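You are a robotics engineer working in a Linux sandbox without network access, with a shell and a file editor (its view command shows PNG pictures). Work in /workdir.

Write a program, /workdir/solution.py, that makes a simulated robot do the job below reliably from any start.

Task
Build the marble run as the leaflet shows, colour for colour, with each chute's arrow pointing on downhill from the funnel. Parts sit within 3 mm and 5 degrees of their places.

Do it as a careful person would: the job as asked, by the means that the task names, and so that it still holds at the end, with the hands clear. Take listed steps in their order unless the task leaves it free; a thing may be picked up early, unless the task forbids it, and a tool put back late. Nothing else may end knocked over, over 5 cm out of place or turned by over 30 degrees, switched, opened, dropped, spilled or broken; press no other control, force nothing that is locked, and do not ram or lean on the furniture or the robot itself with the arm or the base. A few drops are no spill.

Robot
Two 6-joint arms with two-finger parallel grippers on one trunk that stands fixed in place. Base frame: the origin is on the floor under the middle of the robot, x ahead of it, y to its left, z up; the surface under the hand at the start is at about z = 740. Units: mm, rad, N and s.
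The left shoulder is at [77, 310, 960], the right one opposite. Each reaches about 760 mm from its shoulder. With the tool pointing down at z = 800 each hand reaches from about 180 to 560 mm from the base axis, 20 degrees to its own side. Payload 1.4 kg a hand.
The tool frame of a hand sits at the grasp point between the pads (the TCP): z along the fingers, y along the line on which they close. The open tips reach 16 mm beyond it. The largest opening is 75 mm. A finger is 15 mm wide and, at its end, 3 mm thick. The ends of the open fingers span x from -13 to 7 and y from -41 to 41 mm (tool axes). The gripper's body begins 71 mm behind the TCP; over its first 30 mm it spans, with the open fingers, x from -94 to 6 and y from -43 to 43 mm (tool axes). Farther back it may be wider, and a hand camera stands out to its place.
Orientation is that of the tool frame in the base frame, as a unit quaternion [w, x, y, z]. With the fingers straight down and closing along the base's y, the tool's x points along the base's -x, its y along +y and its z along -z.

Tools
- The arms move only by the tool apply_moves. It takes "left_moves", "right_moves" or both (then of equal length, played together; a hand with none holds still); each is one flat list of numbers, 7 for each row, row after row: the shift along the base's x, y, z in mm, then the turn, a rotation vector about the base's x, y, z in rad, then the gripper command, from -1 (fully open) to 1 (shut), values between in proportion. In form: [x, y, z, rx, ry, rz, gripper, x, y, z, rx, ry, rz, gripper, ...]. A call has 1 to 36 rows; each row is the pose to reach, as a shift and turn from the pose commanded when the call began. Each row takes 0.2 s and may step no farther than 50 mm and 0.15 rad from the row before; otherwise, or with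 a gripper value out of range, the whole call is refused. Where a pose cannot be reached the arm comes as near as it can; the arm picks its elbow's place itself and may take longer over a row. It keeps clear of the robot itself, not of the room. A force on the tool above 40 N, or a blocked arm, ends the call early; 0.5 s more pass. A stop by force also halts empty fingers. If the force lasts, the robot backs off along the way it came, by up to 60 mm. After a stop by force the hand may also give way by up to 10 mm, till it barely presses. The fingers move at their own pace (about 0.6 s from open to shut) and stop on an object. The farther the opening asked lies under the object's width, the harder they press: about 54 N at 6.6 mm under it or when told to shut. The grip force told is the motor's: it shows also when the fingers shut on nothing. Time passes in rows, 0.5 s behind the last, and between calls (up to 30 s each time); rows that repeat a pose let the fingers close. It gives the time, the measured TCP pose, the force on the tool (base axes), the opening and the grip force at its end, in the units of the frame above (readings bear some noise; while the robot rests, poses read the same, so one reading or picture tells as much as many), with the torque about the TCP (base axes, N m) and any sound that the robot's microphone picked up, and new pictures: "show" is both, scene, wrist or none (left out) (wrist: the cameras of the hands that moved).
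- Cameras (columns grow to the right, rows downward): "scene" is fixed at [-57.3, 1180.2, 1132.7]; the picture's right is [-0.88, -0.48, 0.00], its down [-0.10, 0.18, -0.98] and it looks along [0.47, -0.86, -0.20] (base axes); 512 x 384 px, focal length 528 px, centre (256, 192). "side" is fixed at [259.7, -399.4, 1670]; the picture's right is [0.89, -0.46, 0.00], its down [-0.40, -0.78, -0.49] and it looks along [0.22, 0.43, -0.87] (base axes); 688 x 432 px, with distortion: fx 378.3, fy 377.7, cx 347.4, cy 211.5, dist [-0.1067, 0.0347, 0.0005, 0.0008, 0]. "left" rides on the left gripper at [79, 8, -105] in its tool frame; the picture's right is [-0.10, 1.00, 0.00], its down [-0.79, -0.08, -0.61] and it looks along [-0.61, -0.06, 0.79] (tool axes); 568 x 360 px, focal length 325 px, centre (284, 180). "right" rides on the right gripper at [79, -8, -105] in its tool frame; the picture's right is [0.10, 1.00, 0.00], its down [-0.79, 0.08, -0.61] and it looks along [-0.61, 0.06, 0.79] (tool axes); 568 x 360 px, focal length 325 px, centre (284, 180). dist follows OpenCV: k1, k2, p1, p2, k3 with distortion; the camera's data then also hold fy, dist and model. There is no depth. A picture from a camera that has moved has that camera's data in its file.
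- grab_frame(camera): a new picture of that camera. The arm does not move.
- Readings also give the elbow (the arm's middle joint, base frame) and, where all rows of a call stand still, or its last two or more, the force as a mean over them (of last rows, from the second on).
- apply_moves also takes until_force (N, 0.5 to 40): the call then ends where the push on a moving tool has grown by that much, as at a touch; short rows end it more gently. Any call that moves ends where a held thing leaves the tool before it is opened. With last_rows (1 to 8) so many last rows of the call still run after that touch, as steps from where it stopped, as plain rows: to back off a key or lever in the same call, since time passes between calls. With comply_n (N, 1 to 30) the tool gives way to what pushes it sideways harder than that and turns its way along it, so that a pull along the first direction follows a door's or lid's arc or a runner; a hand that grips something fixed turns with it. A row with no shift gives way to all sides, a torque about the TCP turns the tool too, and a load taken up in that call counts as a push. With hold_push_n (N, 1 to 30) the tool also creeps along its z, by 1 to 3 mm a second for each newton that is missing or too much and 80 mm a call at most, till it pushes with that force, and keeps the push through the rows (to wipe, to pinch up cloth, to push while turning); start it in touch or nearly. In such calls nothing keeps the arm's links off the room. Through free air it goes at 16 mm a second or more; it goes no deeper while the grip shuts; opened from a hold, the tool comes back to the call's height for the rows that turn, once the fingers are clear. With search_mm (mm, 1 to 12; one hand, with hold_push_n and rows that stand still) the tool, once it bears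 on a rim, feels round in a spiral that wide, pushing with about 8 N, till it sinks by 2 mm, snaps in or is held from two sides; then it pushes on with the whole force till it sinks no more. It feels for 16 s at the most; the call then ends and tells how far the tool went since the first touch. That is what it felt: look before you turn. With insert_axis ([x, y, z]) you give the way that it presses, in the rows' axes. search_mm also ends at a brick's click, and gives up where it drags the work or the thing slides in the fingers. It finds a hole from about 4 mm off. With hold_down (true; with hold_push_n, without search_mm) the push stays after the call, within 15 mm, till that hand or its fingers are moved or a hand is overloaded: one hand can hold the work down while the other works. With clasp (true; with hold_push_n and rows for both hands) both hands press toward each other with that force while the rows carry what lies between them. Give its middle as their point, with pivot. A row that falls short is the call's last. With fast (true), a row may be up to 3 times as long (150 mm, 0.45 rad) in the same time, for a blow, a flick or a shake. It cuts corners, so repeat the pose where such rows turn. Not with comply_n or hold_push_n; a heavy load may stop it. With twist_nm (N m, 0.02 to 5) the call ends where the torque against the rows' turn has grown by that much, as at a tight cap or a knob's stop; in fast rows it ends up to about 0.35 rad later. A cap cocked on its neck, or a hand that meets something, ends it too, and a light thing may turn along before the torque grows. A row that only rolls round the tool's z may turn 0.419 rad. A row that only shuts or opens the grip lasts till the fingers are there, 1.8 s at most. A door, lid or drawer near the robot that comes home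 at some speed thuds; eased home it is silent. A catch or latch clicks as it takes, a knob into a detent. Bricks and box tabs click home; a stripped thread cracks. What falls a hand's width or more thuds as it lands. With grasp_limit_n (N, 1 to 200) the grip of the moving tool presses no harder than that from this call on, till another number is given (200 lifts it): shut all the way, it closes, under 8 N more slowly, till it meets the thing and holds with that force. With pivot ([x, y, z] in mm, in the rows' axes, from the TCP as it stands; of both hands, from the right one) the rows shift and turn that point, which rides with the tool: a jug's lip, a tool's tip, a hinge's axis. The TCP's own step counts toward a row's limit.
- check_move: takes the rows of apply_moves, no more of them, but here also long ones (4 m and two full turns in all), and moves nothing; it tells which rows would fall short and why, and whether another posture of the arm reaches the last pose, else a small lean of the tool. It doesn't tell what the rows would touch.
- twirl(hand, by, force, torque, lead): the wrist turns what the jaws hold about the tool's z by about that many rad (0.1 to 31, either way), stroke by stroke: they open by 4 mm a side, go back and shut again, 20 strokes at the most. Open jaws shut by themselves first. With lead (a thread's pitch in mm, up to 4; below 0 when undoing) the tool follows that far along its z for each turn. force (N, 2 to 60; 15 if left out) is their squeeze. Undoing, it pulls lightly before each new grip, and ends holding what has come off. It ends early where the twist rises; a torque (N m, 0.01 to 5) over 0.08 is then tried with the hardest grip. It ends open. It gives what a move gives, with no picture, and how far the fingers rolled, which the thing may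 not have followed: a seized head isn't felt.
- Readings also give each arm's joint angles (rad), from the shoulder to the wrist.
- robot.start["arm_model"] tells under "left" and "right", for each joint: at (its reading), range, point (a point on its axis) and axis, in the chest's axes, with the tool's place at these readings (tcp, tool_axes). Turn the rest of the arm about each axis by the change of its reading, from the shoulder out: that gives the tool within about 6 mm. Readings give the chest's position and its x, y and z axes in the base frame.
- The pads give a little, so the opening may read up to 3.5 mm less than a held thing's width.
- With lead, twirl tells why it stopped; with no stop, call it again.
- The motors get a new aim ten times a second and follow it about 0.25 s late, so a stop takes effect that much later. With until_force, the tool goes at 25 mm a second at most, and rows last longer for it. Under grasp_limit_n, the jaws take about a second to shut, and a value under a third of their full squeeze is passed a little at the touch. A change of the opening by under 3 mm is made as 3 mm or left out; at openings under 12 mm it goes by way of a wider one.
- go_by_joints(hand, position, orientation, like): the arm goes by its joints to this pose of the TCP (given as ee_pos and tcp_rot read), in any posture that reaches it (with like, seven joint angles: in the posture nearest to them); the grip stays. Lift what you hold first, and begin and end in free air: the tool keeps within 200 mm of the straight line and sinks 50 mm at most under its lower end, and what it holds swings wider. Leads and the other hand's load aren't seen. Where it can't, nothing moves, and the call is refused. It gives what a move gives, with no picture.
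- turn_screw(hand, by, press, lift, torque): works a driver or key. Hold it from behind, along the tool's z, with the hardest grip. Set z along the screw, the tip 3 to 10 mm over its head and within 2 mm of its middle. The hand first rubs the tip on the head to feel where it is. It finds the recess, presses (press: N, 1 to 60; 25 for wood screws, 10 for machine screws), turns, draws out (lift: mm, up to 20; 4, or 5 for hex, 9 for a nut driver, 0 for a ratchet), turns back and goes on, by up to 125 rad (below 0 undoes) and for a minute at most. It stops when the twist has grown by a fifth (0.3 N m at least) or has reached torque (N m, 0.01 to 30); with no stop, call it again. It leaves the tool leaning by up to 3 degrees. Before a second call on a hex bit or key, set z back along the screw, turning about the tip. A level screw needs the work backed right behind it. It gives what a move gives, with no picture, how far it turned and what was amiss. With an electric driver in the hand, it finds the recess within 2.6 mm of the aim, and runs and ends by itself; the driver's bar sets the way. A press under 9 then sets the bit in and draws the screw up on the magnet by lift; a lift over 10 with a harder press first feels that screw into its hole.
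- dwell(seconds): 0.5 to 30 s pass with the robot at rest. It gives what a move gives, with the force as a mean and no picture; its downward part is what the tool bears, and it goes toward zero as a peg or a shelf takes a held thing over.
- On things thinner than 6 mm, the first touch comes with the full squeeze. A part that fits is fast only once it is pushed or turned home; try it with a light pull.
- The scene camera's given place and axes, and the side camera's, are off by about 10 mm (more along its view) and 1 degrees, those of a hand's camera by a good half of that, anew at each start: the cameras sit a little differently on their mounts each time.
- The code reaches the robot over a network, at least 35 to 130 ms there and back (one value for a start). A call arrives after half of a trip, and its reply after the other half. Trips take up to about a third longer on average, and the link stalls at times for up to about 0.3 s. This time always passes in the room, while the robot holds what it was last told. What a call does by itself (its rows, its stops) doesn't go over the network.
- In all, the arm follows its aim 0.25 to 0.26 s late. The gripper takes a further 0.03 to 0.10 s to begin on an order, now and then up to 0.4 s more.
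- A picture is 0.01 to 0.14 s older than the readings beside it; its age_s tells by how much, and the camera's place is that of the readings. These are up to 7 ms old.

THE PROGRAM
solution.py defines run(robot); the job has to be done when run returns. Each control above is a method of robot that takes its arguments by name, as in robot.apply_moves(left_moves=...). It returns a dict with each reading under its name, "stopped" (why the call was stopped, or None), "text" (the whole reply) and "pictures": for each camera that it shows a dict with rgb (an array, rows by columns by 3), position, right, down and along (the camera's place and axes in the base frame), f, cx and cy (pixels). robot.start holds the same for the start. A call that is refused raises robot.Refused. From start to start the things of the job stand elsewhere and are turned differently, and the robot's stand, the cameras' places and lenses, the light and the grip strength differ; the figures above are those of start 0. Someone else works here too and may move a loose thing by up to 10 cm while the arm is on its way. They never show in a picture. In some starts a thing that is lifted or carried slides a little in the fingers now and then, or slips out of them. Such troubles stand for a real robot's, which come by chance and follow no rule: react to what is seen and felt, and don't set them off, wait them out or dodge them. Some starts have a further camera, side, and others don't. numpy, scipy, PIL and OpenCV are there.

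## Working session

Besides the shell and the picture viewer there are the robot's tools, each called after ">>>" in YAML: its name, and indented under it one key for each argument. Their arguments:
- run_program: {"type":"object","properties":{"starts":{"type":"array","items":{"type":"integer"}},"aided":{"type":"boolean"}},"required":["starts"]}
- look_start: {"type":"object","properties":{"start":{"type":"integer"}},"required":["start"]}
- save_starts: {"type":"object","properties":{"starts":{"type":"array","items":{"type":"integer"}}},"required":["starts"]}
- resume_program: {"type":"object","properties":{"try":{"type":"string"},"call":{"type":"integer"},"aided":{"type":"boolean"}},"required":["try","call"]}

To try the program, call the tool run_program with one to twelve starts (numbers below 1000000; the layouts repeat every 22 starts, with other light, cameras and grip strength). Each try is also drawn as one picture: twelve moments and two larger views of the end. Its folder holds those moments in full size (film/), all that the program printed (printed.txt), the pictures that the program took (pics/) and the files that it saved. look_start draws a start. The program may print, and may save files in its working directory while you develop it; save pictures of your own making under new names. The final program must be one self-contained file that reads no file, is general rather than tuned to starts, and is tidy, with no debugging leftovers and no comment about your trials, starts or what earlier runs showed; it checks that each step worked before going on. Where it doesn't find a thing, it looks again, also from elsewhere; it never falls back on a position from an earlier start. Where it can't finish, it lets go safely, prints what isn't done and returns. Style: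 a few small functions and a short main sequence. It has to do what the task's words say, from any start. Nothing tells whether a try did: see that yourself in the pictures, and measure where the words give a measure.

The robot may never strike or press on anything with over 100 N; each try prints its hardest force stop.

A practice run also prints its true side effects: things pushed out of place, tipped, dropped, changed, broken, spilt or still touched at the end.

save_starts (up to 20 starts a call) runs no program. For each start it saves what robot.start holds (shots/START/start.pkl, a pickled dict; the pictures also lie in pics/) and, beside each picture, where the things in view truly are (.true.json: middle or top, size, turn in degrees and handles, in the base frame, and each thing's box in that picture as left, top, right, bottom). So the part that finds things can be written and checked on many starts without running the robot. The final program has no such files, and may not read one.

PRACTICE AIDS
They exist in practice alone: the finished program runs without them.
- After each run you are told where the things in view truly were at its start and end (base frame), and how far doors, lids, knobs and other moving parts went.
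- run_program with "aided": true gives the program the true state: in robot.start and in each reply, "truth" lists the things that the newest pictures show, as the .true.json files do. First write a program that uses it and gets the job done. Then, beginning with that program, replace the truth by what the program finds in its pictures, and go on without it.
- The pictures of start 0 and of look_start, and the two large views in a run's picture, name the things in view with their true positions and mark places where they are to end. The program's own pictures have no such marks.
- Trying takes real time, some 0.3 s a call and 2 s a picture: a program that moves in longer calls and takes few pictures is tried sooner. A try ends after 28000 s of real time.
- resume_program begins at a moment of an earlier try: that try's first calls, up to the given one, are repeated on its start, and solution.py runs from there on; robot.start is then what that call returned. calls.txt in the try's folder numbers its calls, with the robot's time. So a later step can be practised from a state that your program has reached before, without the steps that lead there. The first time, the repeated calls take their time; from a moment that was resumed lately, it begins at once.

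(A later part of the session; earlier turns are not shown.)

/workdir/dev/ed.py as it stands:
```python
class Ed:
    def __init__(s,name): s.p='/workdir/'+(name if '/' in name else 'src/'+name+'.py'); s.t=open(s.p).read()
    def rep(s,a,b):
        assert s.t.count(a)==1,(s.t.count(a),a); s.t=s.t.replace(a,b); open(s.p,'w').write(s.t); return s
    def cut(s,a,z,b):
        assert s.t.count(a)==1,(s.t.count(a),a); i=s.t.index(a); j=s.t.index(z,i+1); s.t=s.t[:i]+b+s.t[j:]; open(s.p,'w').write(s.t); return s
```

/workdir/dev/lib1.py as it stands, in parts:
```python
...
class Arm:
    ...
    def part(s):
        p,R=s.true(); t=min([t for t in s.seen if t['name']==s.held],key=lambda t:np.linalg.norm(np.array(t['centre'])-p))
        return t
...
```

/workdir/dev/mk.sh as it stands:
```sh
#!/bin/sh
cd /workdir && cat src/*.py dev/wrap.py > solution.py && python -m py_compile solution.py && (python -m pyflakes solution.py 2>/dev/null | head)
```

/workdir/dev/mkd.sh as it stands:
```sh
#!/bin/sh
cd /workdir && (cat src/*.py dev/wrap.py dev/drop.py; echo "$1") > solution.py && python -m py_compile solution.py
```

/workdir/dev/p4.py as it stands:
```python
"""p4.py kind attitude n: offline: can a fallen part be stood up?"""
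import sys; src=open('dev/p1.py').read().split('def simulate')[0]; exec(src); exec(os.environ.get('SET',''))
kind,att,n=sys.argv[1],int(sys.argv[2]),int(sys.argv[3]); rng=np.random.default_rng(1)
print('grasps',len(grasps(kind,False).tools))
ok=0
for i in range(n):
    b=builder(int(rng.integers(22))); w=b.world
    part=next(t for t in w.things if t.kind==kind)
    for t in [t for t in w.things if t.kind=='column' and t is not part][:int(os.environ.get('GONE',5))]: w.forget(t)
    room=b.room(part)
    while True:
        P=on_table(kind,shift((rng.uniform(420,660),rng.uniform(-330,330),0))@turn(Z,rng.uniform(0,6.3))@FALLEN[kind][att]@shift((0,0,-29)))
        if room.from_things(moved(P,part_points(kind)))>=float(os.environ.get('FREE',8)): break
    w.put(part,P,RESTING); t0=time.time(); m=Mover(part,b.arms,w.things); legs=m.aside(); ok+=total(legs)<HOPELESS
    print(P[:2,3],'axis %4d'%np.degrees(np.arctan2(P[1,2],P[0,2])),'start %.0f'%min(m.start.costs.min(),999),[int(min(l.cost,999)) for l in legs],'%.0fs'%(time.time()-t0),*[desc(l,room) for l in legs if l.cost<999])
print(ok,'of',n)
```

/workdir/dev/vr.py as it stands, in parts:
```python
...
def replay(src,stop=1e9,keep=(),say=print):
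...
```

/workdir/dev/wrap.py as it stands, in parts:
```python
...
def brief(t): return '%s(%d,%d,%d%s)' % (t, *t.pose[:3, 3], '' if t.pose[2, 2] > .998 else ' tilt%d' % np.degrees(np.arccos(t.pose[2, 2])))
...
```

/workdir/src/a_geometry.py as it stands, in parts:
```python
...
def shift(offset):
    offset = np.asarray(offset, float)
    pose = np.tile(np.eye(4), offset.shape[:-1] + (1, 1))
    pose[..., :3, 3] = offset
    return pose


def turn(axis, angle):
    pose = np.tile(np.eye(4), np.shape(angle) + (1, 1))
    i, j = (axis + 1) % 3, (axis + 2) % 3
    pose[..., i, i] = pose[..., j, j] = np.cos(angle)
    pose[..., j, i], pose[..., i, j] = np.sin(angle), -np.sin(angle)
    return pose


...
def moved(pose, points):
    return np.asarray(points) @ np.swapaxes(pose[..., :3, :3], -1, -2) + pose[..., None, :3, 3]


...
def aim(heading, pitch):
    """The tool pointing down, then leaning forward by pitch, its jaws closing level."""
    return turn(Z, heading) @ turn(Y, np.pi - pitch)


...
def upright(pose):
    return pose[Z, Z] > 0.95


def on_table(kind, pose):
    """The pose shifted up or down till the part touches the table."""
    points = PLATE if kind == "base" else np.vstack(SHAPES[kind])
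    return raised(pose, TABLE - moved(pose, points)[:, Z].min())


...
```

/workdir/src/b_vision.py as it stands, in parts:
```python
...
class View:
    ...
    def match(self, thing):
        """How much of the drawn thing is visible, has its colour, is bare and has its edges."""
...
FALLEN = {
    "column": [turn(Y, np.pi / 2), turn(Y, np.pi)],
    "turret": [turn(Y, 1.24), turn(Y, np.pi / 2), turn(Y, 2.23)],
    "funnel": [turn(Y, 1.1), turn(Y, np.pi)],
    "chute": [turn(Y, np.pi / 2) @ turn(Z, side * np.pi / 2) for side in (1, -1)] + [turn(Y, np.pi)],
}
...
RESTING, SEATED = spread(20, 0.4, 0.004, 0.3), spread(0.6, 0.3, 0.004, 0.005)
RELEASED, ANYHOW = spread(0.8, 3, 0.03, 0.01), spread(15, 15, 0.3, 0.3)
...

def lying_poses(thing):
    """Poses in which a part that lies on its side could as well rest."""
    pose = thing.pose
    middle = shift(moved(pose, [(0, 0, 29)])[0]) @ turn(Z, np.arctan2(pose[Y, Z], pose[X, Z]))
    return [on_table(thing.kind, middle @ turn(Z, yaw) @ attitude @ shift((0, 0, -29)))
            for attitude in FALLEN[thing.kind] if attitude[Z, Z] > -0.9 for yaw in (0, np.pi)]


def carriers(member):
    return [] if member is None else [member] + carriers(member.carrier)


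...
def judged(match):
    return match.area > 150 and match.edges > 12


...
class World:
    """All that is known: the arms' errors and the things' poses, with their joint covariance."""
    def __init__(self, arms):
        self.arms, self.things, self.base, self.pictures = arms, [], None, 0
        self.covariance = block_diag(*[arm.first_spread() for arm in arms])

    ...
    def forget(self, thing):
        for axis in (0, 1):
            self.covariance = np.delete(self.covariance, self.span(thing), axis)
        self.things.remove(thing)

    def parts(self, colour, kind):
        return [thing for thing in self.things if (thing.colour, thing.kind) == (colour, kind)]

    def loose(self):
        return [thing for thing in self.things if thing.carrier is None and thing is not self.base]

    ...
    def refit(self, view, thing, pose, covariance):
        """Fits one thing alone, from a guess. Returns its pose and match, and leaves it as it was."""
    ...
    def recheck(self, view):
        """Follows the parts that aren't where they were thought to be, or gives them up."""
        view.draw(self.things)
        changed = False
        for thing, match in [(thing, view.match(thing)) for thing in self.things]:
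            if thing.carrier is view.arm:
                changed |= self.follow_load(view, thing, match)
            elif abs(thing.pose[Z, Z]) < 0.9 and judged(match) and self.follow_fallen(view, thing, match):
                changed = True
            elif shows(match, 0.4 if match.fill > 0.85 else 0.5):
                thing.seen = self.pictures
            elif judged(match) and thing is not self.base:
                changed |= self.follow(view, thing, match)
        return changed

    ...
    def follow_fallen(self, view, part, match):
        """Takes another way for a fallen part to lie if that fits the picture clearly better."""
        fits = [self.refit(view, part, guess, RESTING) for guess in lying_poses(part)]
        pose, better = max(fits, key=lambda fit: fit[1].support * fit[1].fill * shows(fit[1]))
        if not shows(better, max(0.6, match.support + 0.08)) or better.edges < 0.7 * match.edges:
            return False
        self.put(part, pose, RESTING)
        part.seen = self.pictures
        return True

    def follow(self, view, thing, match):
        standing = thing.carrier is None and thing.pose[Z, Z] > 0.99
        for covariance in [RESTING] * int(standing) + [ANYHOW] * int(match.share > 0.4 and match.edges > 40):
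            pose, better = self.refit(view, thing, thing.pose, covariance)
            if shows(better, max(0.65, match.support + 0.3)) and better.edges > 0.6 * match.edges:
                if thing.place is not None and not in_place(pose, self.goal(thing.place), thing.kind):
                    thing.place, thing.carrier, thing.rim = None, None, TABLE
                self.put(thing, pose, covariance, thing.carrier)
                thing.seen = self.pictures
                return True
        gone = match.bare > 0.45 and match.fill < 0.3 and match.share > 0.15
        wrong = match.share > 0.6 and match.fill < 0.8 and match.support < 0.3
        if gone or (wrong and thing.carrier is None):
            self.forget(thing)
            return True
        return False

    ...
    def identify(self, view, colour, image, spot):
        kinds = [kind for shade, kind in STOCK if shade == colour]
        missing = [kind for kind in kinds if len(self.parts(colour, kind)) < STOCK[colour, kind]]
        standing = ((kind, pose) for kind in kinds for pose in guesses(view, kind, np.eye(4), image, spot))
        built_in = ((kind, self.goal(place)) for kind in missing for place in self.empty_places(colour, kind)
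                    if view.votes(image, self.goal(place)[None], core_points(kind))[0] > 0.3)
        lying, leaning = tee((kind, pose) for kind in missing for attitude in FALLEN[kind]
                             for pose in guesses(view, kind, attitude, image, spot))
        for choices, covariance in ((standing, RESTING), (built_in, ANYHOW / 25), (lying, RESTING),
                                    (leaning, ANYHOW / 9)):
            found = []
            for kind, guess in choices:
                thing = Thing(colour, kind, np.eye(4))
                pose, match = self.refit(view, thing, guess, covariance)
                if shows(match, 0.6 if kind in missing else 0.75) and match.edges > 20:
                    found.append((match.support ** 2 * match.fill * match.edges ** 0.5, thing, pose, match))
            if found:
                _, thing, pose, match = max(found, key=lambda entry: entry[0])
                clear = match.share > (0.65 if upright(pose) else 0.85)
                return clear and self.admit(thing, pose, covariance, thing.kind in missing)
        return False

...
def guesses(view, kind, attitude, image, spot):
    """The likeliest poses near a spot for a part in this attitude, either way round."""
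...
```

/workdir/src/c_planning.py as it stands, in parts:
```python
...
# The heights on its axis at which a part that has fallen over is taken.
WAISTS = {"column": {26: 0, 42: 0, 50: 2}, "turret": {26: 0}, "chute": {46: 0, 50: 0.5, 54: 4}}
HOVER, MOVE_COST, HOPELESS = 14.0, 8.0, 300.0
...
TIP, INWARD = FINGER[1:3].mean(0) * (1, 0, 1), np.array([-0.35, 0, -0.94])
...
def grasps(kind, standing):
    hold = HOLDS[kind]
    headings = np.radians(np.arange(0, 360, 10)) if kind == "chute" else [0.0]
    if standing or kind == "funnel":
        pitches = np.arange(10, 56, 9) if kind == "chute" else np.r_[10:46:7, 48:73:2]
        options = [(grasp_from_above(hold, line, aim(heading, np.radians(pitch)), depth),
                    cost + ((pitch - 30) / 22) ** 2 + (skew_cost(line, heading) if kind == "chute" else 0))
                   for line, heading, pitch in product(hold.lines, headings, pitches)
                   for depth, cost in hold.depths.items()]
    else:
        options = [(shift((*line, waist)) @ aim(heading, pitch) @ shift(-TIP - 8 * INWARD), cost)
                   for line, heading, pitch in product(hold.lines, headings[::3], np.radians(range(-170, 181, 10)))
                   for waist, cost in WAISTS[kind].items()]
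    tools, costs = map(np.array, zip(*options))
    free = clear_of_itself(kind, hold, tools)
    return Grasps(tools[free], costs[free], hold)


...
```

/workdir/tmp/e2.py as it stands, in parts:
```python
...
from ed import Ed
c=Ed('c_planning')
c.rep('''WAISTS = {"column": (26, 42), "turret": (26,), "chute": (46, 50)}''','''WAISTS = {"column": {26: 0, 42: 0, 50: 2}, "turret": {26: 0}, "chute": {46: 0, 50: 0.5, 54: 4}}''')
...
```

View /workdir/tmp/m.png

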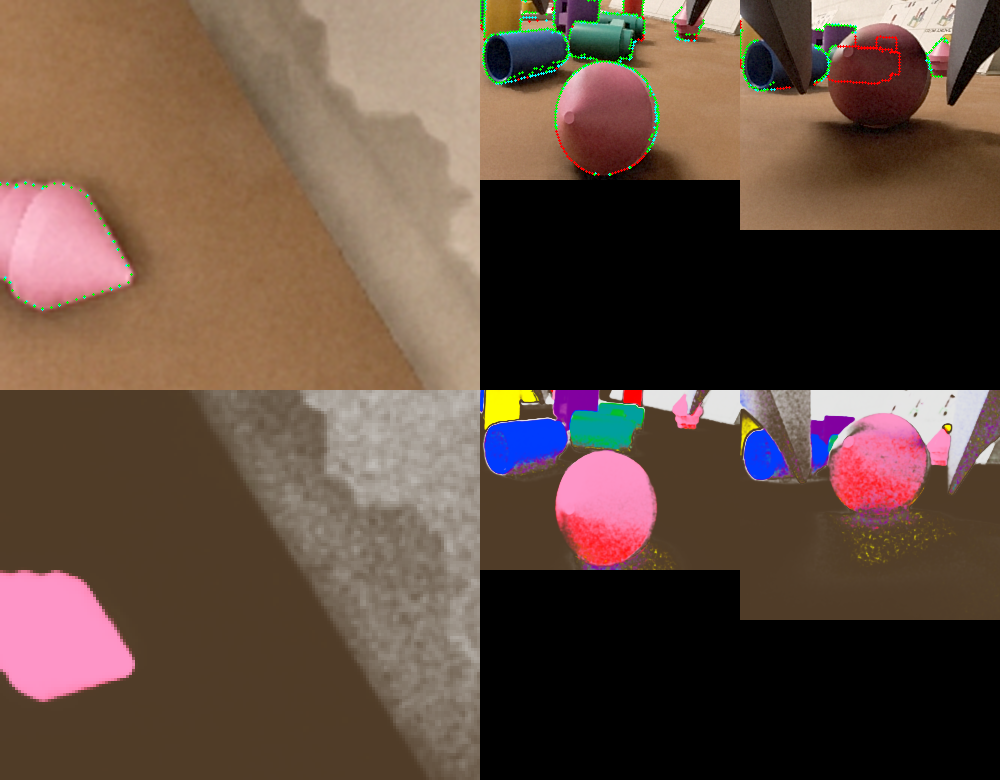

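```bash
cd /workdir && sh dev/mkd.sh 'HEIGHT=(70,110); TILT=0.45; DROPS=[("pink","turret"),("teal","chute"),("yellow","funnel"),("pink","turret"),("orange","chute")]'; head -30 dev/lab.py; head -20 dev/px.py; head -50 dev/cls3.py; cat dev/cls4.py | head -30
```

```text
"""lab.py sources...: labelled pictures (rgb, class map) from aided logs or saved starts -> tmp/lab/*.pkl"""
import sys,glob,pickle,os; sys.path.insert(0,'dev')
from lay import layout
for f in sorted(glob.glob('src/*.py')): exec(compile(open(f).read(),f,'exec'))
os.makedirs('tmp/lab',exist_ok=True)
class Fake:
    def __init__(s,st): s.start=st
def thing_of(t):
    c,k=t['name'].split()[0],t['name'].split()[-1]
    if k not in DRUMS or t.get('tilt',0)>6: return None
    z={'base':15,'turret':28,'funnel':28}.get(k,29); foot=t['centre'][2]-z
    return Thing(c,k,shift((*t['centre'][:2],740 if abs(foot-740)<1.6 else foot))@turn(Z,np.radians(t['yaw'])))
def label(a,w,rgb,truth,first):
    for t in list(w.things): w.forget(t)
    if any(t['name'].split()[-1] in DRUMS and t.get('tilt',0)>6 for t in truth): return None
    for t in filter(None,map(thing_of,truth)):
        w.put(t,t.pose,spread(.6,.5,.004,.01) if t.pose[2,3]==740 else spread(1,1,.02,.02)); t.rim=t.pose[2,3]+10 if abs((t.pose[2,3]-760+3)%48-3)<3 and t.pose[2,3]>755 else 740
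    w.loosen(a,4*a.drift())
    for m in w.arms+w.things: m.change=0*m.change
    v=View(a,rgb) if 'things' not in View.__init__.__code__.co_varnames else View(a,rgb,w.things)
    w.covariance=w.track(v,72 if first else 30); v.draw(w.things); M=[(t,v.match(t)) for t in w.things]; M=[(t,m) for t,m in M if judged(m) and t.colour not in('yellow','orange')]
    q=sum(m.support*m.edges for t,m in M)/sum(m.edges for t,m in M) if M else 1
    if q<.6: return None
    col=v.painted[v.labels].astype(np.int8); y,x=np.mgrid[:360,:568]; C=v.camera; ray=np.dstack([(x-283.5)/FOCAL,(y-179.5)/FOCAL,np.ones_like(x)])@C[:3,:3].T
    P=C[:3,3]+ray*((740-C[2,3])/np.minimum(ray[...,2:],-1e-3)); tab=(P[...,0]>385)&(P[...,0]<765)&(abs(P[...,1])<480)
    col[(col<0)]=np.where(tab,9,10)[col<0]; col[v.hidden]=11
    return dict(png=cv2.imencode('.png',rgb)[1],col=cv2.imencode('.png',col.astype(np.uint8))[1],camera=C,q=q,side=a.side,fitted=bool(M))
for src in sys.argv[1:]:
    out=[]
    if src.isdigit():
"""Pixels for training: rgb, class, start, picture, table median, local table colour."""
import sys,glob,pickle,cv2,numpy as np; sys.path.insert(0,'dev')
rng=np.random.default_rng(0); rows=[]; n=0
def pics():
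    for f in sorted(glob.glob('tmp/lab/*.pkl')):
        D=pickle.load(open(f,'rb'))
        for d in D[::len(D)//40+1]: yield d['s'],d['side'],cv2.imdecode(d['png'],1),cv2.imdecode(d['col'],0)
    from vis0 import Cam,Thing,render,COL
    for d in pickle.load(open('tmp/labelled.pkl','rb'))[80:]:
        cam=Cam.__new__(Cam); cam.__dict__=d['cam']; things=[Thing(*t) for t in d['things']]
        items,lab=render(cam,things); col=np.array([COL.index(it[2]) for it in items]+[9])[lab].astype(np.uint8)
        v,u=np.mgrid[:360,:568]; ray=np.dstack([(u-cam.c[0])/cam.f,(v-cam.c[1])/cam.f,np.ones_like(u)])@cam.R.T
        X=cam.p+ray*((740-cam.p[2])/np.minimum(ray[...,2:],-1e-3)); tab=(X[...,0]>385)&(X[...,0]<765)&(abs(X[...,1])<480)
        col[(col==9)&~tab]=10; col[d['block']>0]=11; yield d['s'],d['h'],cam.rgb,col
META=[]
for s,h,rgb,col in pics():
    img=cv2.GaussianBlur(rgb.astype(np.float32),(0,0),.7); tab=cv2.erode(np.uint8(col==9),np.ones((5,5),np.uint8))>0
    if tab.sum()<1500: continue
    med=np.median(img[tab],0); small=cv2.resize(np.dstack([img*tab[...,None],tab]).astype(np.float32),(71,45),interpolation=cv2.INTER_AREA)
    b=cv2.GaussianBlur(small,(0,0),5)+.003*np.r_[med,1]; loc=cv2.resize(b[...,:3]/b[...,3:],(568,360))
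from cls2 import *
import re
best=min((trainm('plain',list(map(int,sys.argv[1])),y>=0,100000,700,6e-6,seed) for seed in range(2)),key=lambda r:r[2]); W,own,f=best
W=np.round(W-W[:,-1:],1); m=np.arange(len(y))%3==0; report('final %.3f'%f,predm('plain',W,own,D[m]),m)
names=['red','orange','yellow','green','teal','blue','purple','pink','pale','table']
txt='COLOURS = {\n'+''.join('    "%s": [%s],\n'%(n,(',\n'+' '*(9+len(n))).join('(%s)'%', '.join('%g'%(v+0) for v in r) for r in W.T[own==c])) for c,n in enumerate(names))+'}\n'
s=open('src/b_vision.py').read(); a=s.index('COLOURS = {'); b=s.index('}\n',a)+2; open('src/b_vision.py','w').write(s[:a]+txt+s[b:]); print(txt)
from cls2 import *
W=np.vstack(list(COLOURS.values())).T; own=np.repeat(np.arange(10),[len(r) for r in COLOURS.values()]); pr=predm('plain',W,own,D).argmax(1)
for c in range(10):
    k=y==c; n=np.bincount(pic[k]); g=np.bincount(pic[k],pr[k]==c)[n>60]/n[n>60]; print(list(COLOURS)[c],np.quantile(g,(.5,.05,.01,0)),np.bincount(pr[k],minlength=10)/k.sum())
```

>>> run_program:
  starts: [11,4]
  aided: true

```text
start 11: the program ran to its end; ended at 431 s after 181 calls; force stops 0; side effects: none; picture: runs/026_start11/film.png
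truly, at the start (base frame, mm): marble run base middle [570.0, 57.0, 755.0], turned -80.0 degrees; red column middle [485.0, 223.0, 769.0], turned -74.0 degrees; red column middle [689.0, -93.0, 769.0], turned -119.0 degrees; red column middle [534.0, 356.0, 769.0], turned -91.0 degrees; blue column middle [450.0, -126.0, 769.0], turned -118.0 degrees; blue column middle [409.0, 284.0, 769.0], turned -83.0 degrees; yellow column middle [450.0, -257.0, 769.0], turned -64.0 degrees; green column middle [559.0, 213.0, 769.0], turned -96.0 degrees; orange chute middle [626.0, 288.0, 769.0], turned -95.0 degrees; purple chute middle [543.0, -212.0, 769.0], turned 86.0 degrees; teal chute middle [625.0, -149.0, 769.0], turned -88.0 degrees; yellow funnel middle [706.0, 225.0, 768.0], turned -90.0 degrees; pink turret middle [417.0, -190.0, 768.0], turned -92.0 degrees; pink turret middle [493.0, 287.0, 768.0], turned -92.0 degrees; pink turret middle [712.0, -224.0, 768.0], turned -111.0 degrees
truly, at the end (base frame, mm): marble run base middle [570.0, 57.0, 755.0], turned -80.0 degrees; red column middle [485.0, 223.0, 769.0], turned -74.0 degrees; red column middle [689.0, -93.0, 769.0], turned -119.0 degrees; red column middle [534.0, 356.0, 769.0], turned -91.0 degrees; blue column middle [450.0, -126.0, 769.0], turned -118.0 degrees; blue column middle [409.0, 284.0, 769.0], turned -83.0 degrees; yellow column middle [450.0, -257.0, 769.0], turned -64.0 degrees; green column middle [559.0, 213.0, 769.0], turned -96.0 degrees; orange chute middle [683.0, 289.0, 757.0], turned -17.0 degrees; purple chute middle [542.0, -211.0, 769.0], turned 86.0 degrees; teal chute middle [603.0, -220.0, 769.0], turned -121.0 degrees; yellow funnel middle [617.0, -358.0, 768.0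], turned 133.0 degrees; pink turret middle [496.0, -329.0, 768.0], turned -155.0 degrees; pink turret middle [582.0, -87.0, 768.0], turned -113.0 degrees; pink turret middle [712.0, -224.0, 768.0], turned -111.0 degrees
calls 181 robot time 430.5 real 209 cpu 45

start 4: the program ran to its end; ended at 339 s after 144 calls; force stops 0; side effects: none; picture: runs/026_start4/film.png
truly, at the start (base frame, mm): marble run base middle [569.0, 44.0, 755.0], turned -79.0 degrees; red column middle [452.0, 227.0, 769.0], turned -123.0 degrees; red column middle [602.0, -103.0, 769.0], turned -88.0 degrees; red column middle [494.0, 396.0, 769.0], turned -77.0 degrees; blue column middle [462.0, -115.0, 769.0], turned -82.0 degrees; blue column middle [413.0, 320.0, 769.0], turned -89.0 degrees; yellow column middle [478.0, -271.0, 769.0], turned -68.0 degrees; green column middle [550.0, 204.0, 769.0], turned -82.0 degrees; orange chute middle [605.0, 328.0, 769.0], turned -87.0 degrees; purple chute middle [539.0, -180.0, 769.0], turned 88.0 degrees; teal chute middle [618.0, -225.0, 769.0], turned -92.0 degrees; yellow funnel middle [685.0, 271.0, 768.0], turned -96.0 degrees; pink turret middle [465.0, -183.0, 768.0], turned -73.0 degrees; pink turret middle [535.0, 320.0, 768.0], turned -66.0 degrees; pink turret middle [724.0, -227.0, 768.0], turned -60.0 degrees
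truly, at the end (base frame, mm): marble run base middle [569.0, 44.0, 755.0], turned -79.0 degrees; red column middle [447.0, 224.0, 769.0], turned -122.0 degrees; red column middle [602.0, -103.0, 769.0], turned -88.0 degrees; red column middle [494.0, 396.0, 769.0], turned -77.0 degrees; blue column middle [462.0, -115.0, 769.0], turned -82.0 degrees; blue column middle [413.0, 320.0, 769.0], turned -89.0 degrees; yellow column middle [478.0, -271.0, 769.0], turned -68.0 degrees; green column middle [550.0, 204.0, 769.0], turned -82.0 degrees; orange chute middle [634.0, 302.0, 757.0], turned -21.0 degrees; purple chute middle [539.0, -180.0, 769.0], turned 88.0 degrees; teal chute middle [551.0, -351.0, 769.0], turned 9.0 degrees; yellow funnel middle [431.0, -214.0, 768.0], turned 176.0 degrees; pink turret middle [492.0, 246.0, 759.0], turned 43.0 degrees; pink turret middle [490.0, 182.0, 768.0], turned -133.0 degrees; pink turret middle [724.0, -227.0, 768.0], turned -60.0 degrees
calls 144 robot time 338.9 real 164 cpu 38
```

```bash
cd /workdir && for s in 11 4; do echo "#### $s"; grep -v '^    move' runs/026_start$s/ev.txt | grep -v '^  look.*deg$\|homed\|^errors' | grep -v '^  look [0-9] ' | grep  'DROP\|truth\|legs\|TROUBLE\|CARRIED\|PLAN\| [-+~][a-z]\|! call' | sed 's/corr \[[^]]*\] [0-9.]*deg//' | cut -c1-210; done
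```

```text
#### 11
=== DROP pink turret
  look 11 (call 33) r 0.5s  +pink turret(460,-326,775 tilt127)
   truth [('pink turret', [439.0, -315.0, 759.0], 128, -125.0)] found ['pink turret(460,-326,775 tilt127)'] 15
   legs [16, 12] cpu 1
PLAN t81 call 33 pink turret(460,-326,775 tilt127) right cost 16 pitch 99 z 28 to [ 460.  -357.4  753.6] None margins 0.76 0.61
  look 17 (call 47) r 0.3s  ~pink turret(459,-356,753 tilt71)>pink turret(462,-356,750 tilt69)
   CARRIED pink turret(462,-356,750 tilt69) staged 
   truth [('pink turret', [456.0, -329.0, 763.0], 72, -169.0)] found ['pink turret(462,-356,750 tilt69)'] 15
   legs [14] cpu 0
PLAN t114 call 48 pink turret(462,-356,750 tilt69) right cost 15 pitch 40 z 33 to [ 490. -330.  740.] None margins 0.28 0.37
  look 18 (call 51) r 0.2s  ~pink turret(462,-356,750 tilt69)>pink turret(455,-357,753 tilt71)
   CARRIED pink turret(493,-331,739) staged 
   truth [] found [] 15
=== DROP teal chute
  look 29 (call 82) r 0.4s  +teal chute(602,-227,739)
   truth [('teal chute', [603.0, -220.0, 769.0], 180, -121.0)] found [] 15
=== DROP yellow funnel
  look 35 (call 100) l 0.2s  ~teal chute(603,-226,739)>teal chute(623,-229,745 tilt41)
  look 36 (call 102) l 0.5s  +yellow funnel(380,-18,752 tilt62) ?teal chute a561 v0.18 f0.96 s0.23
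   truth [('teal chute', [603.0, -220.0, 769.0], 180, -121.0), ('yellow funnel', [414.0, 13.0, 766.0], 62, -122.0)] found ['yellow funnel(380,-18,752 tilt62)'] 15
   legs [11] cpu 0
PLAN t244 call 102 yellow funnel(380,-18,752 tilt62) left cost 11 pitch 38 z 65 to [430. -30. 740.] None margins 0.82 1.18
TROUBLE a part is not where it was
  look 44 (call 121) r 0.3s  +yellow funnel(434,0,752 tilt62)
   truth [('teal chute', [603.0, -220.0, 769.0], 180, -121.0), ('yellow funnel', [414.0, 13.0, 766.0], 62, -122.0)] found ['yellow funnel(434,0,752 tilt62)'] 15
   legs [10] cpu 0
PLAN t292 call 121 yellow funnel(434,0,752 tilt62) right cost 11 pitch 38 z 65 to [ 580. -360.  740.] None margins 0.79 1.27
  look 46 (call 126) r 0.4s  +yellow funnel(437,4,752 tilt63) -yellow funnel(433,-1,752 tilt62)
TROUBLE the yellow funnel is not where it was
   truth [('teal chute', [603.0, -220.0, 769.0], 180, -121.0), ('yellow funnel', [423.0, 24.0, 765.0], 62, -120.0)] found ['yellow funnel(437,4,752 tilt63)'] 15
   legs [10] cpu 0
PLAN t306 call 127 yellow funnel(437,4,752 tilt63) right cost 11 pitch 38 z 65 to [ 610. -360.  740.] None margins 0.79 1.10
  look 51 (call 140) r 0.8s  -teal chute(621,-226,747 tilt41) ?red column a880 v0.25 f0.23 s0.30 held s0.81 chg 0.2mm 0.9deg viserr [  0.1 -11.   -0.3]
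   CARRIED yellow funnel(613,-359,740) staged 
  look 54 (call 148) r 0.3s  +teal chute(601,-227,739)
   truth [('teal chute', [603.0, -220.0, 769.0], 180, -121.0)] found [] 15
=== DROP pink turret
  look 55 (call 152) l 0.3s  ~teal chute(601,-227,739)>teal chute(602,-224,739)
  look 59 (call 164) l 0.2s  +pink turret(580,-88,739) ~teal chute(601,-224,739)>teal chute(601,-219,739) ?teal chute a2857 v0.98 f0.89 s0.51
   truth [('teal chute', [603.0, -220.0, 769.0], 180, -121.0)] found [] 15
=== DROP orange chute
   ! call 174 None ['heard: thud']
  look 63 (call 177) l 0.6s  +orange chute(672,260,757 tilt90) ?teal chute a2995 v0.99 f0.86 s0.45
   truth [('orange chute', [683.0, 289.0, 757.0], 90, -17.0), ('teal chute', [603.0, -220.0, 769.0], 180, -121.0)] found ['orange chute(672,260,757 tilt90)'] 15
   legs [999] cpu 1
#### 4
=== DROP pink turret
   ! call 24 None ['heard: thud']
  look 10 (call 31) r 0.5s  +pink turret(493,287,775 tilt127)
   truth [('pink turret', [518.0, 279.0, 758.0], 127, 51.0)] found ['pink turret(493,287,775 tilt127)'] 15
   legs [999] cpu 1
=== DROP teal chute
  look 18 (call 54) r 0.3s  +teal chute(555,-349,739)
   truth [('pink turret', [518.0, 279.0, 758.0], 127, 51.0)] found [] 15
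=== DROP yellow funnel
   ! call 70 None ['heard: thud']
  look 23 (call 73) l 0.2s  ~teal chute(555,-349,739)>teal chute(550,-341,739)
  look 25 (call 77) l 0.2s  ~teal chute(550,-340,739)>teal chute(551,-344,739)
  look 26 (call 79) l 0.6s  +yellow funnel(418,174,752 tilt63)
   truth [('yellow funnel', [446.0, 174.0, 765.0], 62, -129.0), ('pink turret', [518.0, 279.0, 758.0], 127, 51.0)] found ['yellow funnel(418,174,752 tilt63)'] 15
   legs [12] cpu 0
PLAN t180 call 79 yellow funnel(418,174,752 tilt63) left cost 13 pitch 62 z 61 to [ 430. -210.  740.] None margins 0.48 1.04
   CARRIED yellow funnel(431,-212,740) staged 
   truth [('pink turret', [518.0, 279.0, 758.0], 127, 51.0)] found [] 15
=== DROP pink turret
  look 40 (call 117) l 0.3s  +pink turret(488,183,739)
   truth [('pink turret', [517.0, 278.0, 758.0], 127, 53.0)] found ['pink turret(493,286,774 tilt127)'] 15
   legs [999] cpu 1
=== DROP orange chute
  look 47 (call 137) l 0.7s  +pink turret(487,248,739) -pink turret(493,285,775 tilt127) ~red column(450,230,740)>red column(446,226,740)
  look 48 (call 140) r 0.6s  +orange chute(621,277,757 tilt90)
   truth [('orange chute', [634.0, 302.0, 757.0], 90, -21.0), ('pink turret', [492.0, 246.0, 759.0], 128, 43.0)] found ['orange chute(621,277,757 tilt90)'] 15
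   legs [999] cpu 2
```

```bash
cd /workdir && export OPENBLAS_NUM_THREADS=1; cat > tmp/e3.py <<'E'
import sys; sys.path.insert(0,'dev')
from ed import Ed
b=Ed('b_vision')
b.cut('def lying_poses(thing):','def carriers(member)','''def lying(pose):
    return abs(pose[Z, Z]) < 0.9


def lookalike_poses(thing):
    """Poses in which a part that has tumbled would look much the same."""
    pose, axis = thing.pose, Z if lying(thing.pose) else X
    middle = shift(moved(pose, [(0, 0, 29)])[0]) @ turn(Z, np.arctan2(pose[Y, axis], pose[X, axis]))
    return [on_table(thing.kind, middle @ turn(Z, yaw) @ attitude @ shift((0, 0, -29)))
            for attitude in [np.eye(4)] + FALLEN[thing.kind] if lying(attitude) == lying(pose)
            for yaw in (0, np.pi)]


''')
b.rep('''            elif abs(thing.pose[Z, Z]) < 0.9 and judged(match) and self.follow_fallen(view, thing, match):''',
'''            elif self.tumbled(thing) and judged(match) and self.follow_fallen(view, thing, match):''')
b.rep('for guess in lying_poses(part)]','for guess in lookalike_poses(part)]')
b.rep('''    def parts(self, colour, kind):''','''    def tumbled(self, thing):
        """Whether a loose part lies, or may have come down the wrong way up."""
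        return thing in self.loose() and (not upright(thing.pose) or (thing.colour, thing.kind) in self.dropped)

    def parts(self, colour, kind):''')
b.rep('''        self.things.remove(thing)
''','''        self.things.remove(thing)
        if thing.carrier is not None:
            self.dropped.add((thing.colour, thing.kind))
''')
b.rep('''self.arms, self.things, self.base, self.pictures = arms, [], None, 0
''','''self.arms, self.things, self.base, self.pictures, self.dropped = arms, [], None, 0, set()
''')
b.rep('''        lying, leaning = tee(''','''        fallen, leaning = tee(''')
b.rep('''                             for pose in guesses(view, kind, attitude, image, spot))''','''                              for pose in guesses(view, kind, attitude, image, spot))''')
b.rep('(lying, RESTING)','(fallen, RESTING)')
b.rep('''        standing = thing.carrier is None and thing.pose[Z, Z] > 0.99
        for covariance in [RESTING] * int(standing) + [ANYHOW] * int(match.share > 0.4 and match.edges > 40):''',
'''        resting = thing.carrier is None and (thing.pose[Z, Z] > 0.99 or not upright(thing.pose))
        for covariance in [RESTING] * int(resting) + [ANYHOW] * int(match.share > 0.4 and match.edges > 40):''')
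c=Ed('c_planning')
c.rep('''"chute": {46: 0, 50: 0.5, 54: 4}}''','''"chute": {16: 4, 47: 0, 53: 3}}''')
c.rep('''        options = [(shift((*line, waist)) @ aim(heading, pitch) @ shift(-TIP - 8 * INWARD), cost)
                   for line, heading, pitch in product(hold.lines, headings[::3], np.radians(range(-170, 181, 10)))
                   for waist, cost in WAISTS[kind].items()]''','''        headings = [heading for heading in headings if kind != "chute" or abs(np.cos(heading)) < 0.4]
        options = [(shift((*line, waist)) @ aim(heading, pitch) @ shift(-TIP - depth * INWARD), cost + 4 - depth / 2)
                   for line, heading, pitch in product(hold.lines, headings, np.radians(range(-170, 181, 10)))
                   for waist, cost in WAISTS[kind].items() for depth in (8, 4)]''')
E
python tmp/e3.py; (python dev/p4.py chute 1 16 | cut -c1-70 > tmp/a.txt;  python dev/p4.py chute 2 4| cut -c1-170 >> tmp/a.txt) & python dev/vr.py runs/026_start11 | cut -c1-150; wait; cat tmp/a.txt
```

```text
== runs/026_start11
14 r held pink turret err [-0.4 -1.9 -4.6] tilt 128/127
15 r held pink turret err [-2.2 -1.  -7.6] tilt 72/72
16 r held pink turret err [-2.  -0.2 -7.5] tilt 71/71
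22 r held pink turret err [-1.3 -0.9 -3.9] tilt 71/72
23 r held pink turret err [-2.  -1.4 -3.6] tilt 0/1
24 r held pink turret err [-1.7 -0.9 -3.9] tilt 1/2
29 r FALSE +teal chute(602,-227,739) d7
36 l FALSE +yellow funnel(381,-18,752 tilt62) d24
looks 63 bad 8 held mean [-3.4 -1.6 -2.6 -0.2] sd [4.7 3.1 2.4 0.5] support [64.3 76.  88.8] things 15 seated 0
grasps 1314
[487.4 313.3] axis -173 start 1 [14] 1s l p40 z54 (487,313,757) c5 m0.
[420.3 189.9] axis   59 start 1 [13] 1s l p59 z53 (420,189,757) c10 m0
[479.5 290.2] axis  144 start 1 [15] 1s l p49 z54 (479,290,757) c5 m0.
[395.4   0.4] axis   -9 start 1 [13, 14] 3s r p80 z44 (395,0,757) c10 
[466.1 313. ] axis -165 start 1 [15] 2s l p40 z54 (466,312,757) c5 m0.
[662.4 221.4] axis -117 start 999 [999] 3s
[ 418.8 -304.4] axis   78 start 1 [18] 2s r p59 z53 (418,-304,757) c5 
[622.5 299.7] axis -118 start 2 [18] 2s l p59 z54 (622,299,757) c9 m0.
[401.4 210.6] axis   18 start 1 [15, 15] 3s l p90 z43 (401,210,757) c7
[592.7 219.3] axis  -26 start 3 [18, 13] 3s l p119 z45 (592,219,757) c
[460.5 301.6] axis  -12 start 1 [14, 13] 2s l p90 z43 (460,301,757) c9
[432.7  68.1] axis   13 start 1 [14, 13] 2s l p100 z42 (432,68,757) c7
[ 640.1 -270.9] axis -114 start 2 [14] 1s r p59 z50 (640,-270,757) c13
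[ 636.2 -109.7] axis -130 start 9 [23] 2s r p49 z54 (636,-109,757) c5 
[ 413.4 -300. ] axis   32 start 1 [12, 14] 2s r p80 z44 (413,-299,757)
[ 655.2 -116.3] axis   90 start 70 [94, 14] 3s r p90 z50 (655,-116,757
15 of 16
grasps 1314
[494.8 -50.6] axis  -61 start 999 [999] 2s
[439.6 234.4] axis  -49 start 999 [999] 2s
[613.2 306. ] axis   54 start 999 [999] 2s
[ 561.5 -313.8] axis -116 start 999 [999] 2s
0 of 4
```

```bash
cd /workdir && export OPENBLAS_NUM_THREADS=1; sed -i 's/"chute": {16: 4, 47: 0, 53: 3}/"chute": {47: 0, 53: 3}/' src/c_planning.py; cat > tmp/t.py <<'E'
import sys; sys.path.insert(0,'dev')
from vr import *
f0=World.follow_fallen
def f(w,view,part,match):
    if part.colour=='teal': print(w.pictures,brief(part),'s%.2f e%d'%(match.support,match.edges),['%d s%.2f e%d'%(np.degrees(np.arccos(np.clip(p[2,2],-1,1))),m.support,m.edges) for p,m in [w.refit(view,part,g,RESTING) for g in lookalike_poses(part)]])
    return f0(w,view,part,match)
World.follow_fallen=f
replay('runs/026_start11',40,say=lambda*a:0)
E
python tmp/t.py
```

```text
33 teal chute(603,-227,739) s0.32 e98 ['0 s0.47 e86', '0 s0.44 e95', '179 s0.69 e84', '179 s0.95 e87']
34 teal chute(600,-221,797 tilt179) s0.89 e38 ['0 s0.78 e41', '0 s0.76 e37', '179 s0.82 e40', '179 s0.89 e38']
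35 teal chute(600,-221,797 tilt179) s1.00 e44 ['0 s0.43 e35', '0 s0.66 e41', '179 s0.60 e45', '179 s1.00 e44']
36 teal chute(600,-221,797 tilt179) s0.92 e26 ['0 s0.71 e28', '0 s0.70 e27', '179 s0.92 e26', '179 s0.92 e26']
37 teal chute(600,-221,797 tilt179) s0.95 e107 ['0 s0.56 e99', '0 s0.46 e115', '179 s0.68 e106', '179 s0.96 e107']
38 teal chute(600,-221,797 tilt179) s0.97 e106 ['0 s0.54 e102', '0 s0.47 e108', '179 s0.66 e109', '179 s0.96 e106']
39 teal chute(600,-221,797 tilt179) s0.94 e89 ['0 s0.57 e81', '0 s0.45 e91', '179 s0.70 e86', '179 s0.92 e89']
40 teal chute(600,-221,797 tilt179) s0.97 e37 ['0 s0.82 e39', '0 s0.80 e35', '179 s0.90 e39', '179 s0.95 e37']
```

```bash
cd /workdir && sh dev/mk.sh; cat dev/st.py | head -40
```

```text
"""st.py runs...: per leg: planned margins, least read bend, attempts."""
import sys,re
for run in sys.argv[1:]:
    txt=open(run+'/ev.txt').read()
    for blk in txt.split('PLAN ')[1:]:
        head=blk.split('\n')[0]
        m=re.search(r'call (\d+) (\w+ \w+)\((.*?)\) (\w+) cost (\w+) pitch (\d+) z (\S+) to \[(.*?)\] (.*) margins (\S+) (\S+)',head)
        if not m: continue
        after=blk.split('picked gap')[-1] if 'picked gap' in blk else ''
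        after=after.split('CARRIED')[0]
        bends=[float(x) for x in re.findall(r'bend (\S+)',after)]
        homed=re.findall(r'homed (\S+)',after)
        looks=len(re.findall(r'  look ',after))
        tr=re.findall(r'TROUBLE (.*)',blk)
        print(run[5:],m[1],m[2],m[4][0],'p',m[6],m[9].replace(' ',''),'m',m[10],m[11],'bend %.2f'%min(bends or [9]),'looks',looks,'homed',','.join(homed),*tr[:1])
```

>>> run_program:
  starts: [8,10,12,15]
  aided: true

```text
start 8: the program ran to its end; ended at 885 s after 474 calls; force stops 0; side effects: none; picture: runs/027_start8/film.png
truly, at the start (base frame, mm): marble run base middle [590.0, 24.0, 755.0], turned -89.0 degrees; red column middle [472.0, 232.0, 769.0], turned -67.0 degrees; red column middle [750.0, -21.0, 769.0], turned -117.0 degrees; red column middle [514.0, 379.0, 769.0], turned -119.0 degrees; blue column middle [407.0, -39.0, 769.0], turned -58.0 degrees; blue column middle [439.0, 325.0, 769.0], turned -106.0 degrees; yellow column middle [403.0, -139.0, 769.0], turned -82.0 degrees; green column middle [532.0, 171.0, 769.0], turned -87.0 degrees; orange chute middle [602.0, 274.0, 769.0], turned -91.0 degrees; purple chute middle [550.0, -200.0, 769.0], turned 92.0 degrees; teal chute middle [617.0, -174.0, 769.0], turned -99.0 degrees; yellow funnel middle [721.0, 204.0, 768.0], turned -101.0 degrees; pink turret middle [482.0, -169.0, 768.0], turned -101.0 degrees; pink turret middle [525.0, 314.0, 768.0], turned -104.0 degrees; pink turret middle [764.0, -168.0, 768.0], turned -91.0 degrees
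truly, at the end (base frame, mm): marble run base middle [557.0, 28.0, 755.0], turned -98.0 degrees; red column middle [620.0, 74.0, 837.0], turned -86.0 degrees; red column middle [620.0, 74.0, 789.0], turned -131.0 degrees; red column middle [620.0, 74.0, 885.0], turned -154.0 degrees; blue column middle [604.0, -34.0, 837.0], turned -77.0 degrees; blue column middle [604.0, -34.0, 789.0], turned -142.0 degrees; yellow column middle [495.0, -18.0, 789.0], turned -85.0 degrees; green column middle [511.0, 91.0, 789.0], turned -106.0 degrees; orange chute middle [613.0, 19.0, 933.0], turned -98.0 degrees; purple chute middle [550.0, -27.0, 885.0], turned 172.0 degrees; teal chute middle [503.0, 36.0, 837.0], turned 82.0 degrees; yellow funnel middle [621.0, 74.0, 980.0], turned -110.0 degrees; pink turret middle [606.0, -35.0, 980.0], turned -97.0 degrees; pink turret middle [511.0, 90.0, 884.0], turned -122.0 degrees; pink turret middle [496.0, -18.0, 932.0], turned -64.0 degrees
calls 474 robot time 884.7 real 656 cpu 95

start 10: the program ran to its end; ended at 861 s after 502 calls; force stops 0; side effects: none; picture: runs/027_start10/film.png
truly, at the start (base frame, mm): marble run base middle [580.0, 50.0, 755.0], turned -69.0 degrees; red column middle [465.0, 215.0, 769.0], turned -110.0 degrees; red column middle [694.0, -130.0, 769.0], turned -125.0 degrees; red column middle [525.0, 370.0, 769.0], turned -93.0 degrees; blue column middle [406.0, 8.0, 769.0], turned -100.0 degrees; blue column middle [402.0, 280.0, 769.0], turned -107.0 degrees; yellow column middle [450.0, -252.0, 769.0], turned -90.0 degrees; green column middle [533.0, 210.0, 769.0], turned -105.0 degrees; orange chute middle [617.0, 270.0, 769.0], turned -99.0 degrees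; purple chute middle [548.0, -212.0, 769.0], turned 100.0 degrees; teal chute middle [619.0, -171.0, 769.0], turned -84.0 degrees; yellow funnel middle [718.0, 243.0, 768.0], turned -88.0 degrees; pink turret middle [418.0, -88.0, 768.0], turned -94.0 degrees; pink turret middle [542.0, 277.0, 768.0], turned -91.0 degrees; pink turret middle [704.0, -220.0, 768.0], turned -100.0 degrees
truly, at the end (base frame, mm): marble run base middle [555.0, 41.0, 755.0], turned -79.0 degrees; red column middle [597.0, 106.0, 837.0], turned -127.0 degrees; red column middle [598.0, 106.0, 885.0], turned -87.0 degrees; red column middle [598.0, 106.0, 789.0], turned -130.0 degrees; blue column middle [619.0, -1.0, 789.0], turned -92.0 degrees; blue column middle [620.0, -2.0, 837.0], turned -143.0 degrees; yellow column middle [512.0, -24.0, 789.0], turned -58.0 degrees; green column middle [490.0, 84.0, 789.0], turned -140.0 degrees; orange chute middle [609.0, 52.0, 933.0], turned -78.0 degrees; purple chute middle [566.0, -13.0, 885.0], turned -169.0 degrees; teal chute middle [501.0, 30.0, 837.0], turned 101.0 degrees; yellow funnel middle [598.0, 105.0, 980.0], turned -100.0 degrees; pink turret middle [512.0, -24.0, 932.0], turned -92.0 degrees; pink turret middle [491.0, 84.0, 884.0], turned -116.0 degrees; pink turret middle [620.0, -2.0, 980.0], turned -81.0 degrees
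calls 502 robot time 860.7 real 641 cpu 85

start 12: the program ran to its end; ended at 850 s after 455 calls; force stops 0; side effects: none; picture: runs/027_start12/film.png
truly, at the start (base frame, mm): marble run base middle [560.0, 50.0, 755.0], turned -96.0 degrees; red column middle [411.0, 226.0, 769.0], turned -94.0 degrees; red column middle [703.0, -107.0, 769.0], turned -115.0 degrees; red column middle [525.0, 365.0, 769.0], turned -108.0 degrees; blue column middle [404.0, -5.0, 769.0], turned -94.0 degrees; blue column middle [462.0, 308.0, 769.0], turned -87.0 degrees; yellow column middle [426.0, -289.0, 769.0], turned -78.0 degrees; green column middle [507.0, 218.0, 769.0], turned -86.0 degrees; orange chute middle [623.0, 291.0, 769.0], turned -97.0 degrees; purple chute middle [536.0, -174.0, 769.0], turned 90.0 degrees; teal chute middle [625.0, -150.0, 769.0], turned -96.0 degrees; yellow funnel middle [731.0, 162.0, 768.0], turned -78.0 degrees; pink turret middle [447.0, -131.0, 768.0], turned -71.0 degrees; pink turret middle [547.0, 287.0, 768.0], turned -114.0 degrees; pink turret middle [724.0, -181.0, 768.0], turned -102.0 degrees
truly, at the end (base frame, mm): marble run base middle [560.0, 50.0, 755.0], turned -96.0 degrees; red column middle [620.0, 100.0, 789.0], turned -102.0 degrees; red column middle [620.0, 100.0, 885.0], turned -96.0 degrees; red column middle [620.0, 100.0, 837.0], turned -126.0 degrees; blue column middle [609.0, -10.0, 837.0], turned -105.0 degrees; blue column middle [609.0, -10.0, 789.0], turned -118.0 degrees; yellow column middle [499.0, 1.0, 789.0], turned -36.0 degrees; green column middle [510.0, 111.0, 789.0], turned -96.0 degrees; orange chute middle [614.0, 45.0, 933.0], turned -95.0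 degrees; purple chute middle [554.0, -4.0, 885.0], turned 174.0 degrees; teal chute middle [505.0, 56.0, 837.0], turned 84.0 degrees; yellow funnel middle [620.0, 99.0, 980.0], turned -95.0 degrees; pink turret middle [500.0, 1.0, 932.0], turned -58.0 degrees; pink turret middle [511.0, 110.0, 884.0], turned -129.0 degrees; pink turret middle [610.0, -9.0, 980.0], turned -82.0 degrees
Trouble: the red column is not where it was
calls 455 robot time 850.1 real 608 cpu 87

start 15: the program ran to its end; ended at 738 s after 446 calls; force stops 0; side effects: none; picture: runs/027_start15/film.png
truly, at the start (base frame, mm): marble run base middle [531.0, -100.0, 755.0], turned -77.0 degrees; red column middle [352.0, 49.0, 769.0], turned -75.0 degrees; red column middle [709.0, -245.0, 769.0], turned -80.0 degrees; red column middle [561.0, 272.0, 769.0], turned -67.0 degrees; blue column middle [368.0, -196.0, 769.0], turned -74.0 degrees; blue column middle [426.0, 199.0, 769.0], turned -112.0 degrees; yellow column middle [439.0, -397.0, 769.0], turned -99.0 degrees; green column middle [413.0, 67.0, 769.0], turned -88.0 degrees; orange chute middle [564.0, 137.0, 769.0], turned -97.0 degrees; purple chute middle [507.0, -377.0, 769.0], turned 90.0 degrees; teal chute middle [570.0, -341.0, 769.0], turned -92.0 degrees; yellow funnel middle [661.0, 106.0, 768.0], turned -80.0 degrees; pink turret middle [376.0, -269.0, 768.0], turned -66.0 degrees; pink turret middle [461.0, 129.0, 768.0], turned -89.0 degrees; pink turret middle [656.0, -343.0, 768.0], turned -115.0 degrees
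truly, at the end (base frame, mm): marble run base middle [531.0, -101.0, 755.0], turned -77.0 degrees; red column middle [572.0, -35.0, 837.0], turned -95.0 degrees; red column middle [572.0, -36.0, 885.0], turned -59.0 degrees; red column middle [572.0, -34.0, 789.0], turned -93.0 degrees; blue column middle [598.0, -141.0, 789.0], turned -76.0 degrees; blue column middle [598.0, -142.0, 837.0], turned -136.0 degrees; yellow column middle [490.0, -167.0, 789.0], turned -62.0 degrees; green column middle [465.0, -60.0, 789.0], turned -92.0 degrees; orange chute middle [585.0, -89.0, 933.0], turned -76.0 degrees; purple chute middle [544.0, -155.0, 885.0], turned -167.0 degrees; teal chute middle [478.0, -113.0, 837.0], turned 103.0 degrees; yellow funnel middle [572.0, -35.0, 980.0], turned -94.0 degrees; pink turret middle [465.0, -60.0, 884.0], turned -39.0 degrees; pink turret middle [491.0, -167.0, 932.0], turned -126.0 degrees; pink turret middle [598.0, -142.0, 980.0], turned -97.0 degrees
Trouble: the pink turret is not where it was
calls 446 robot time 738.1 real 606 cpu 78
```

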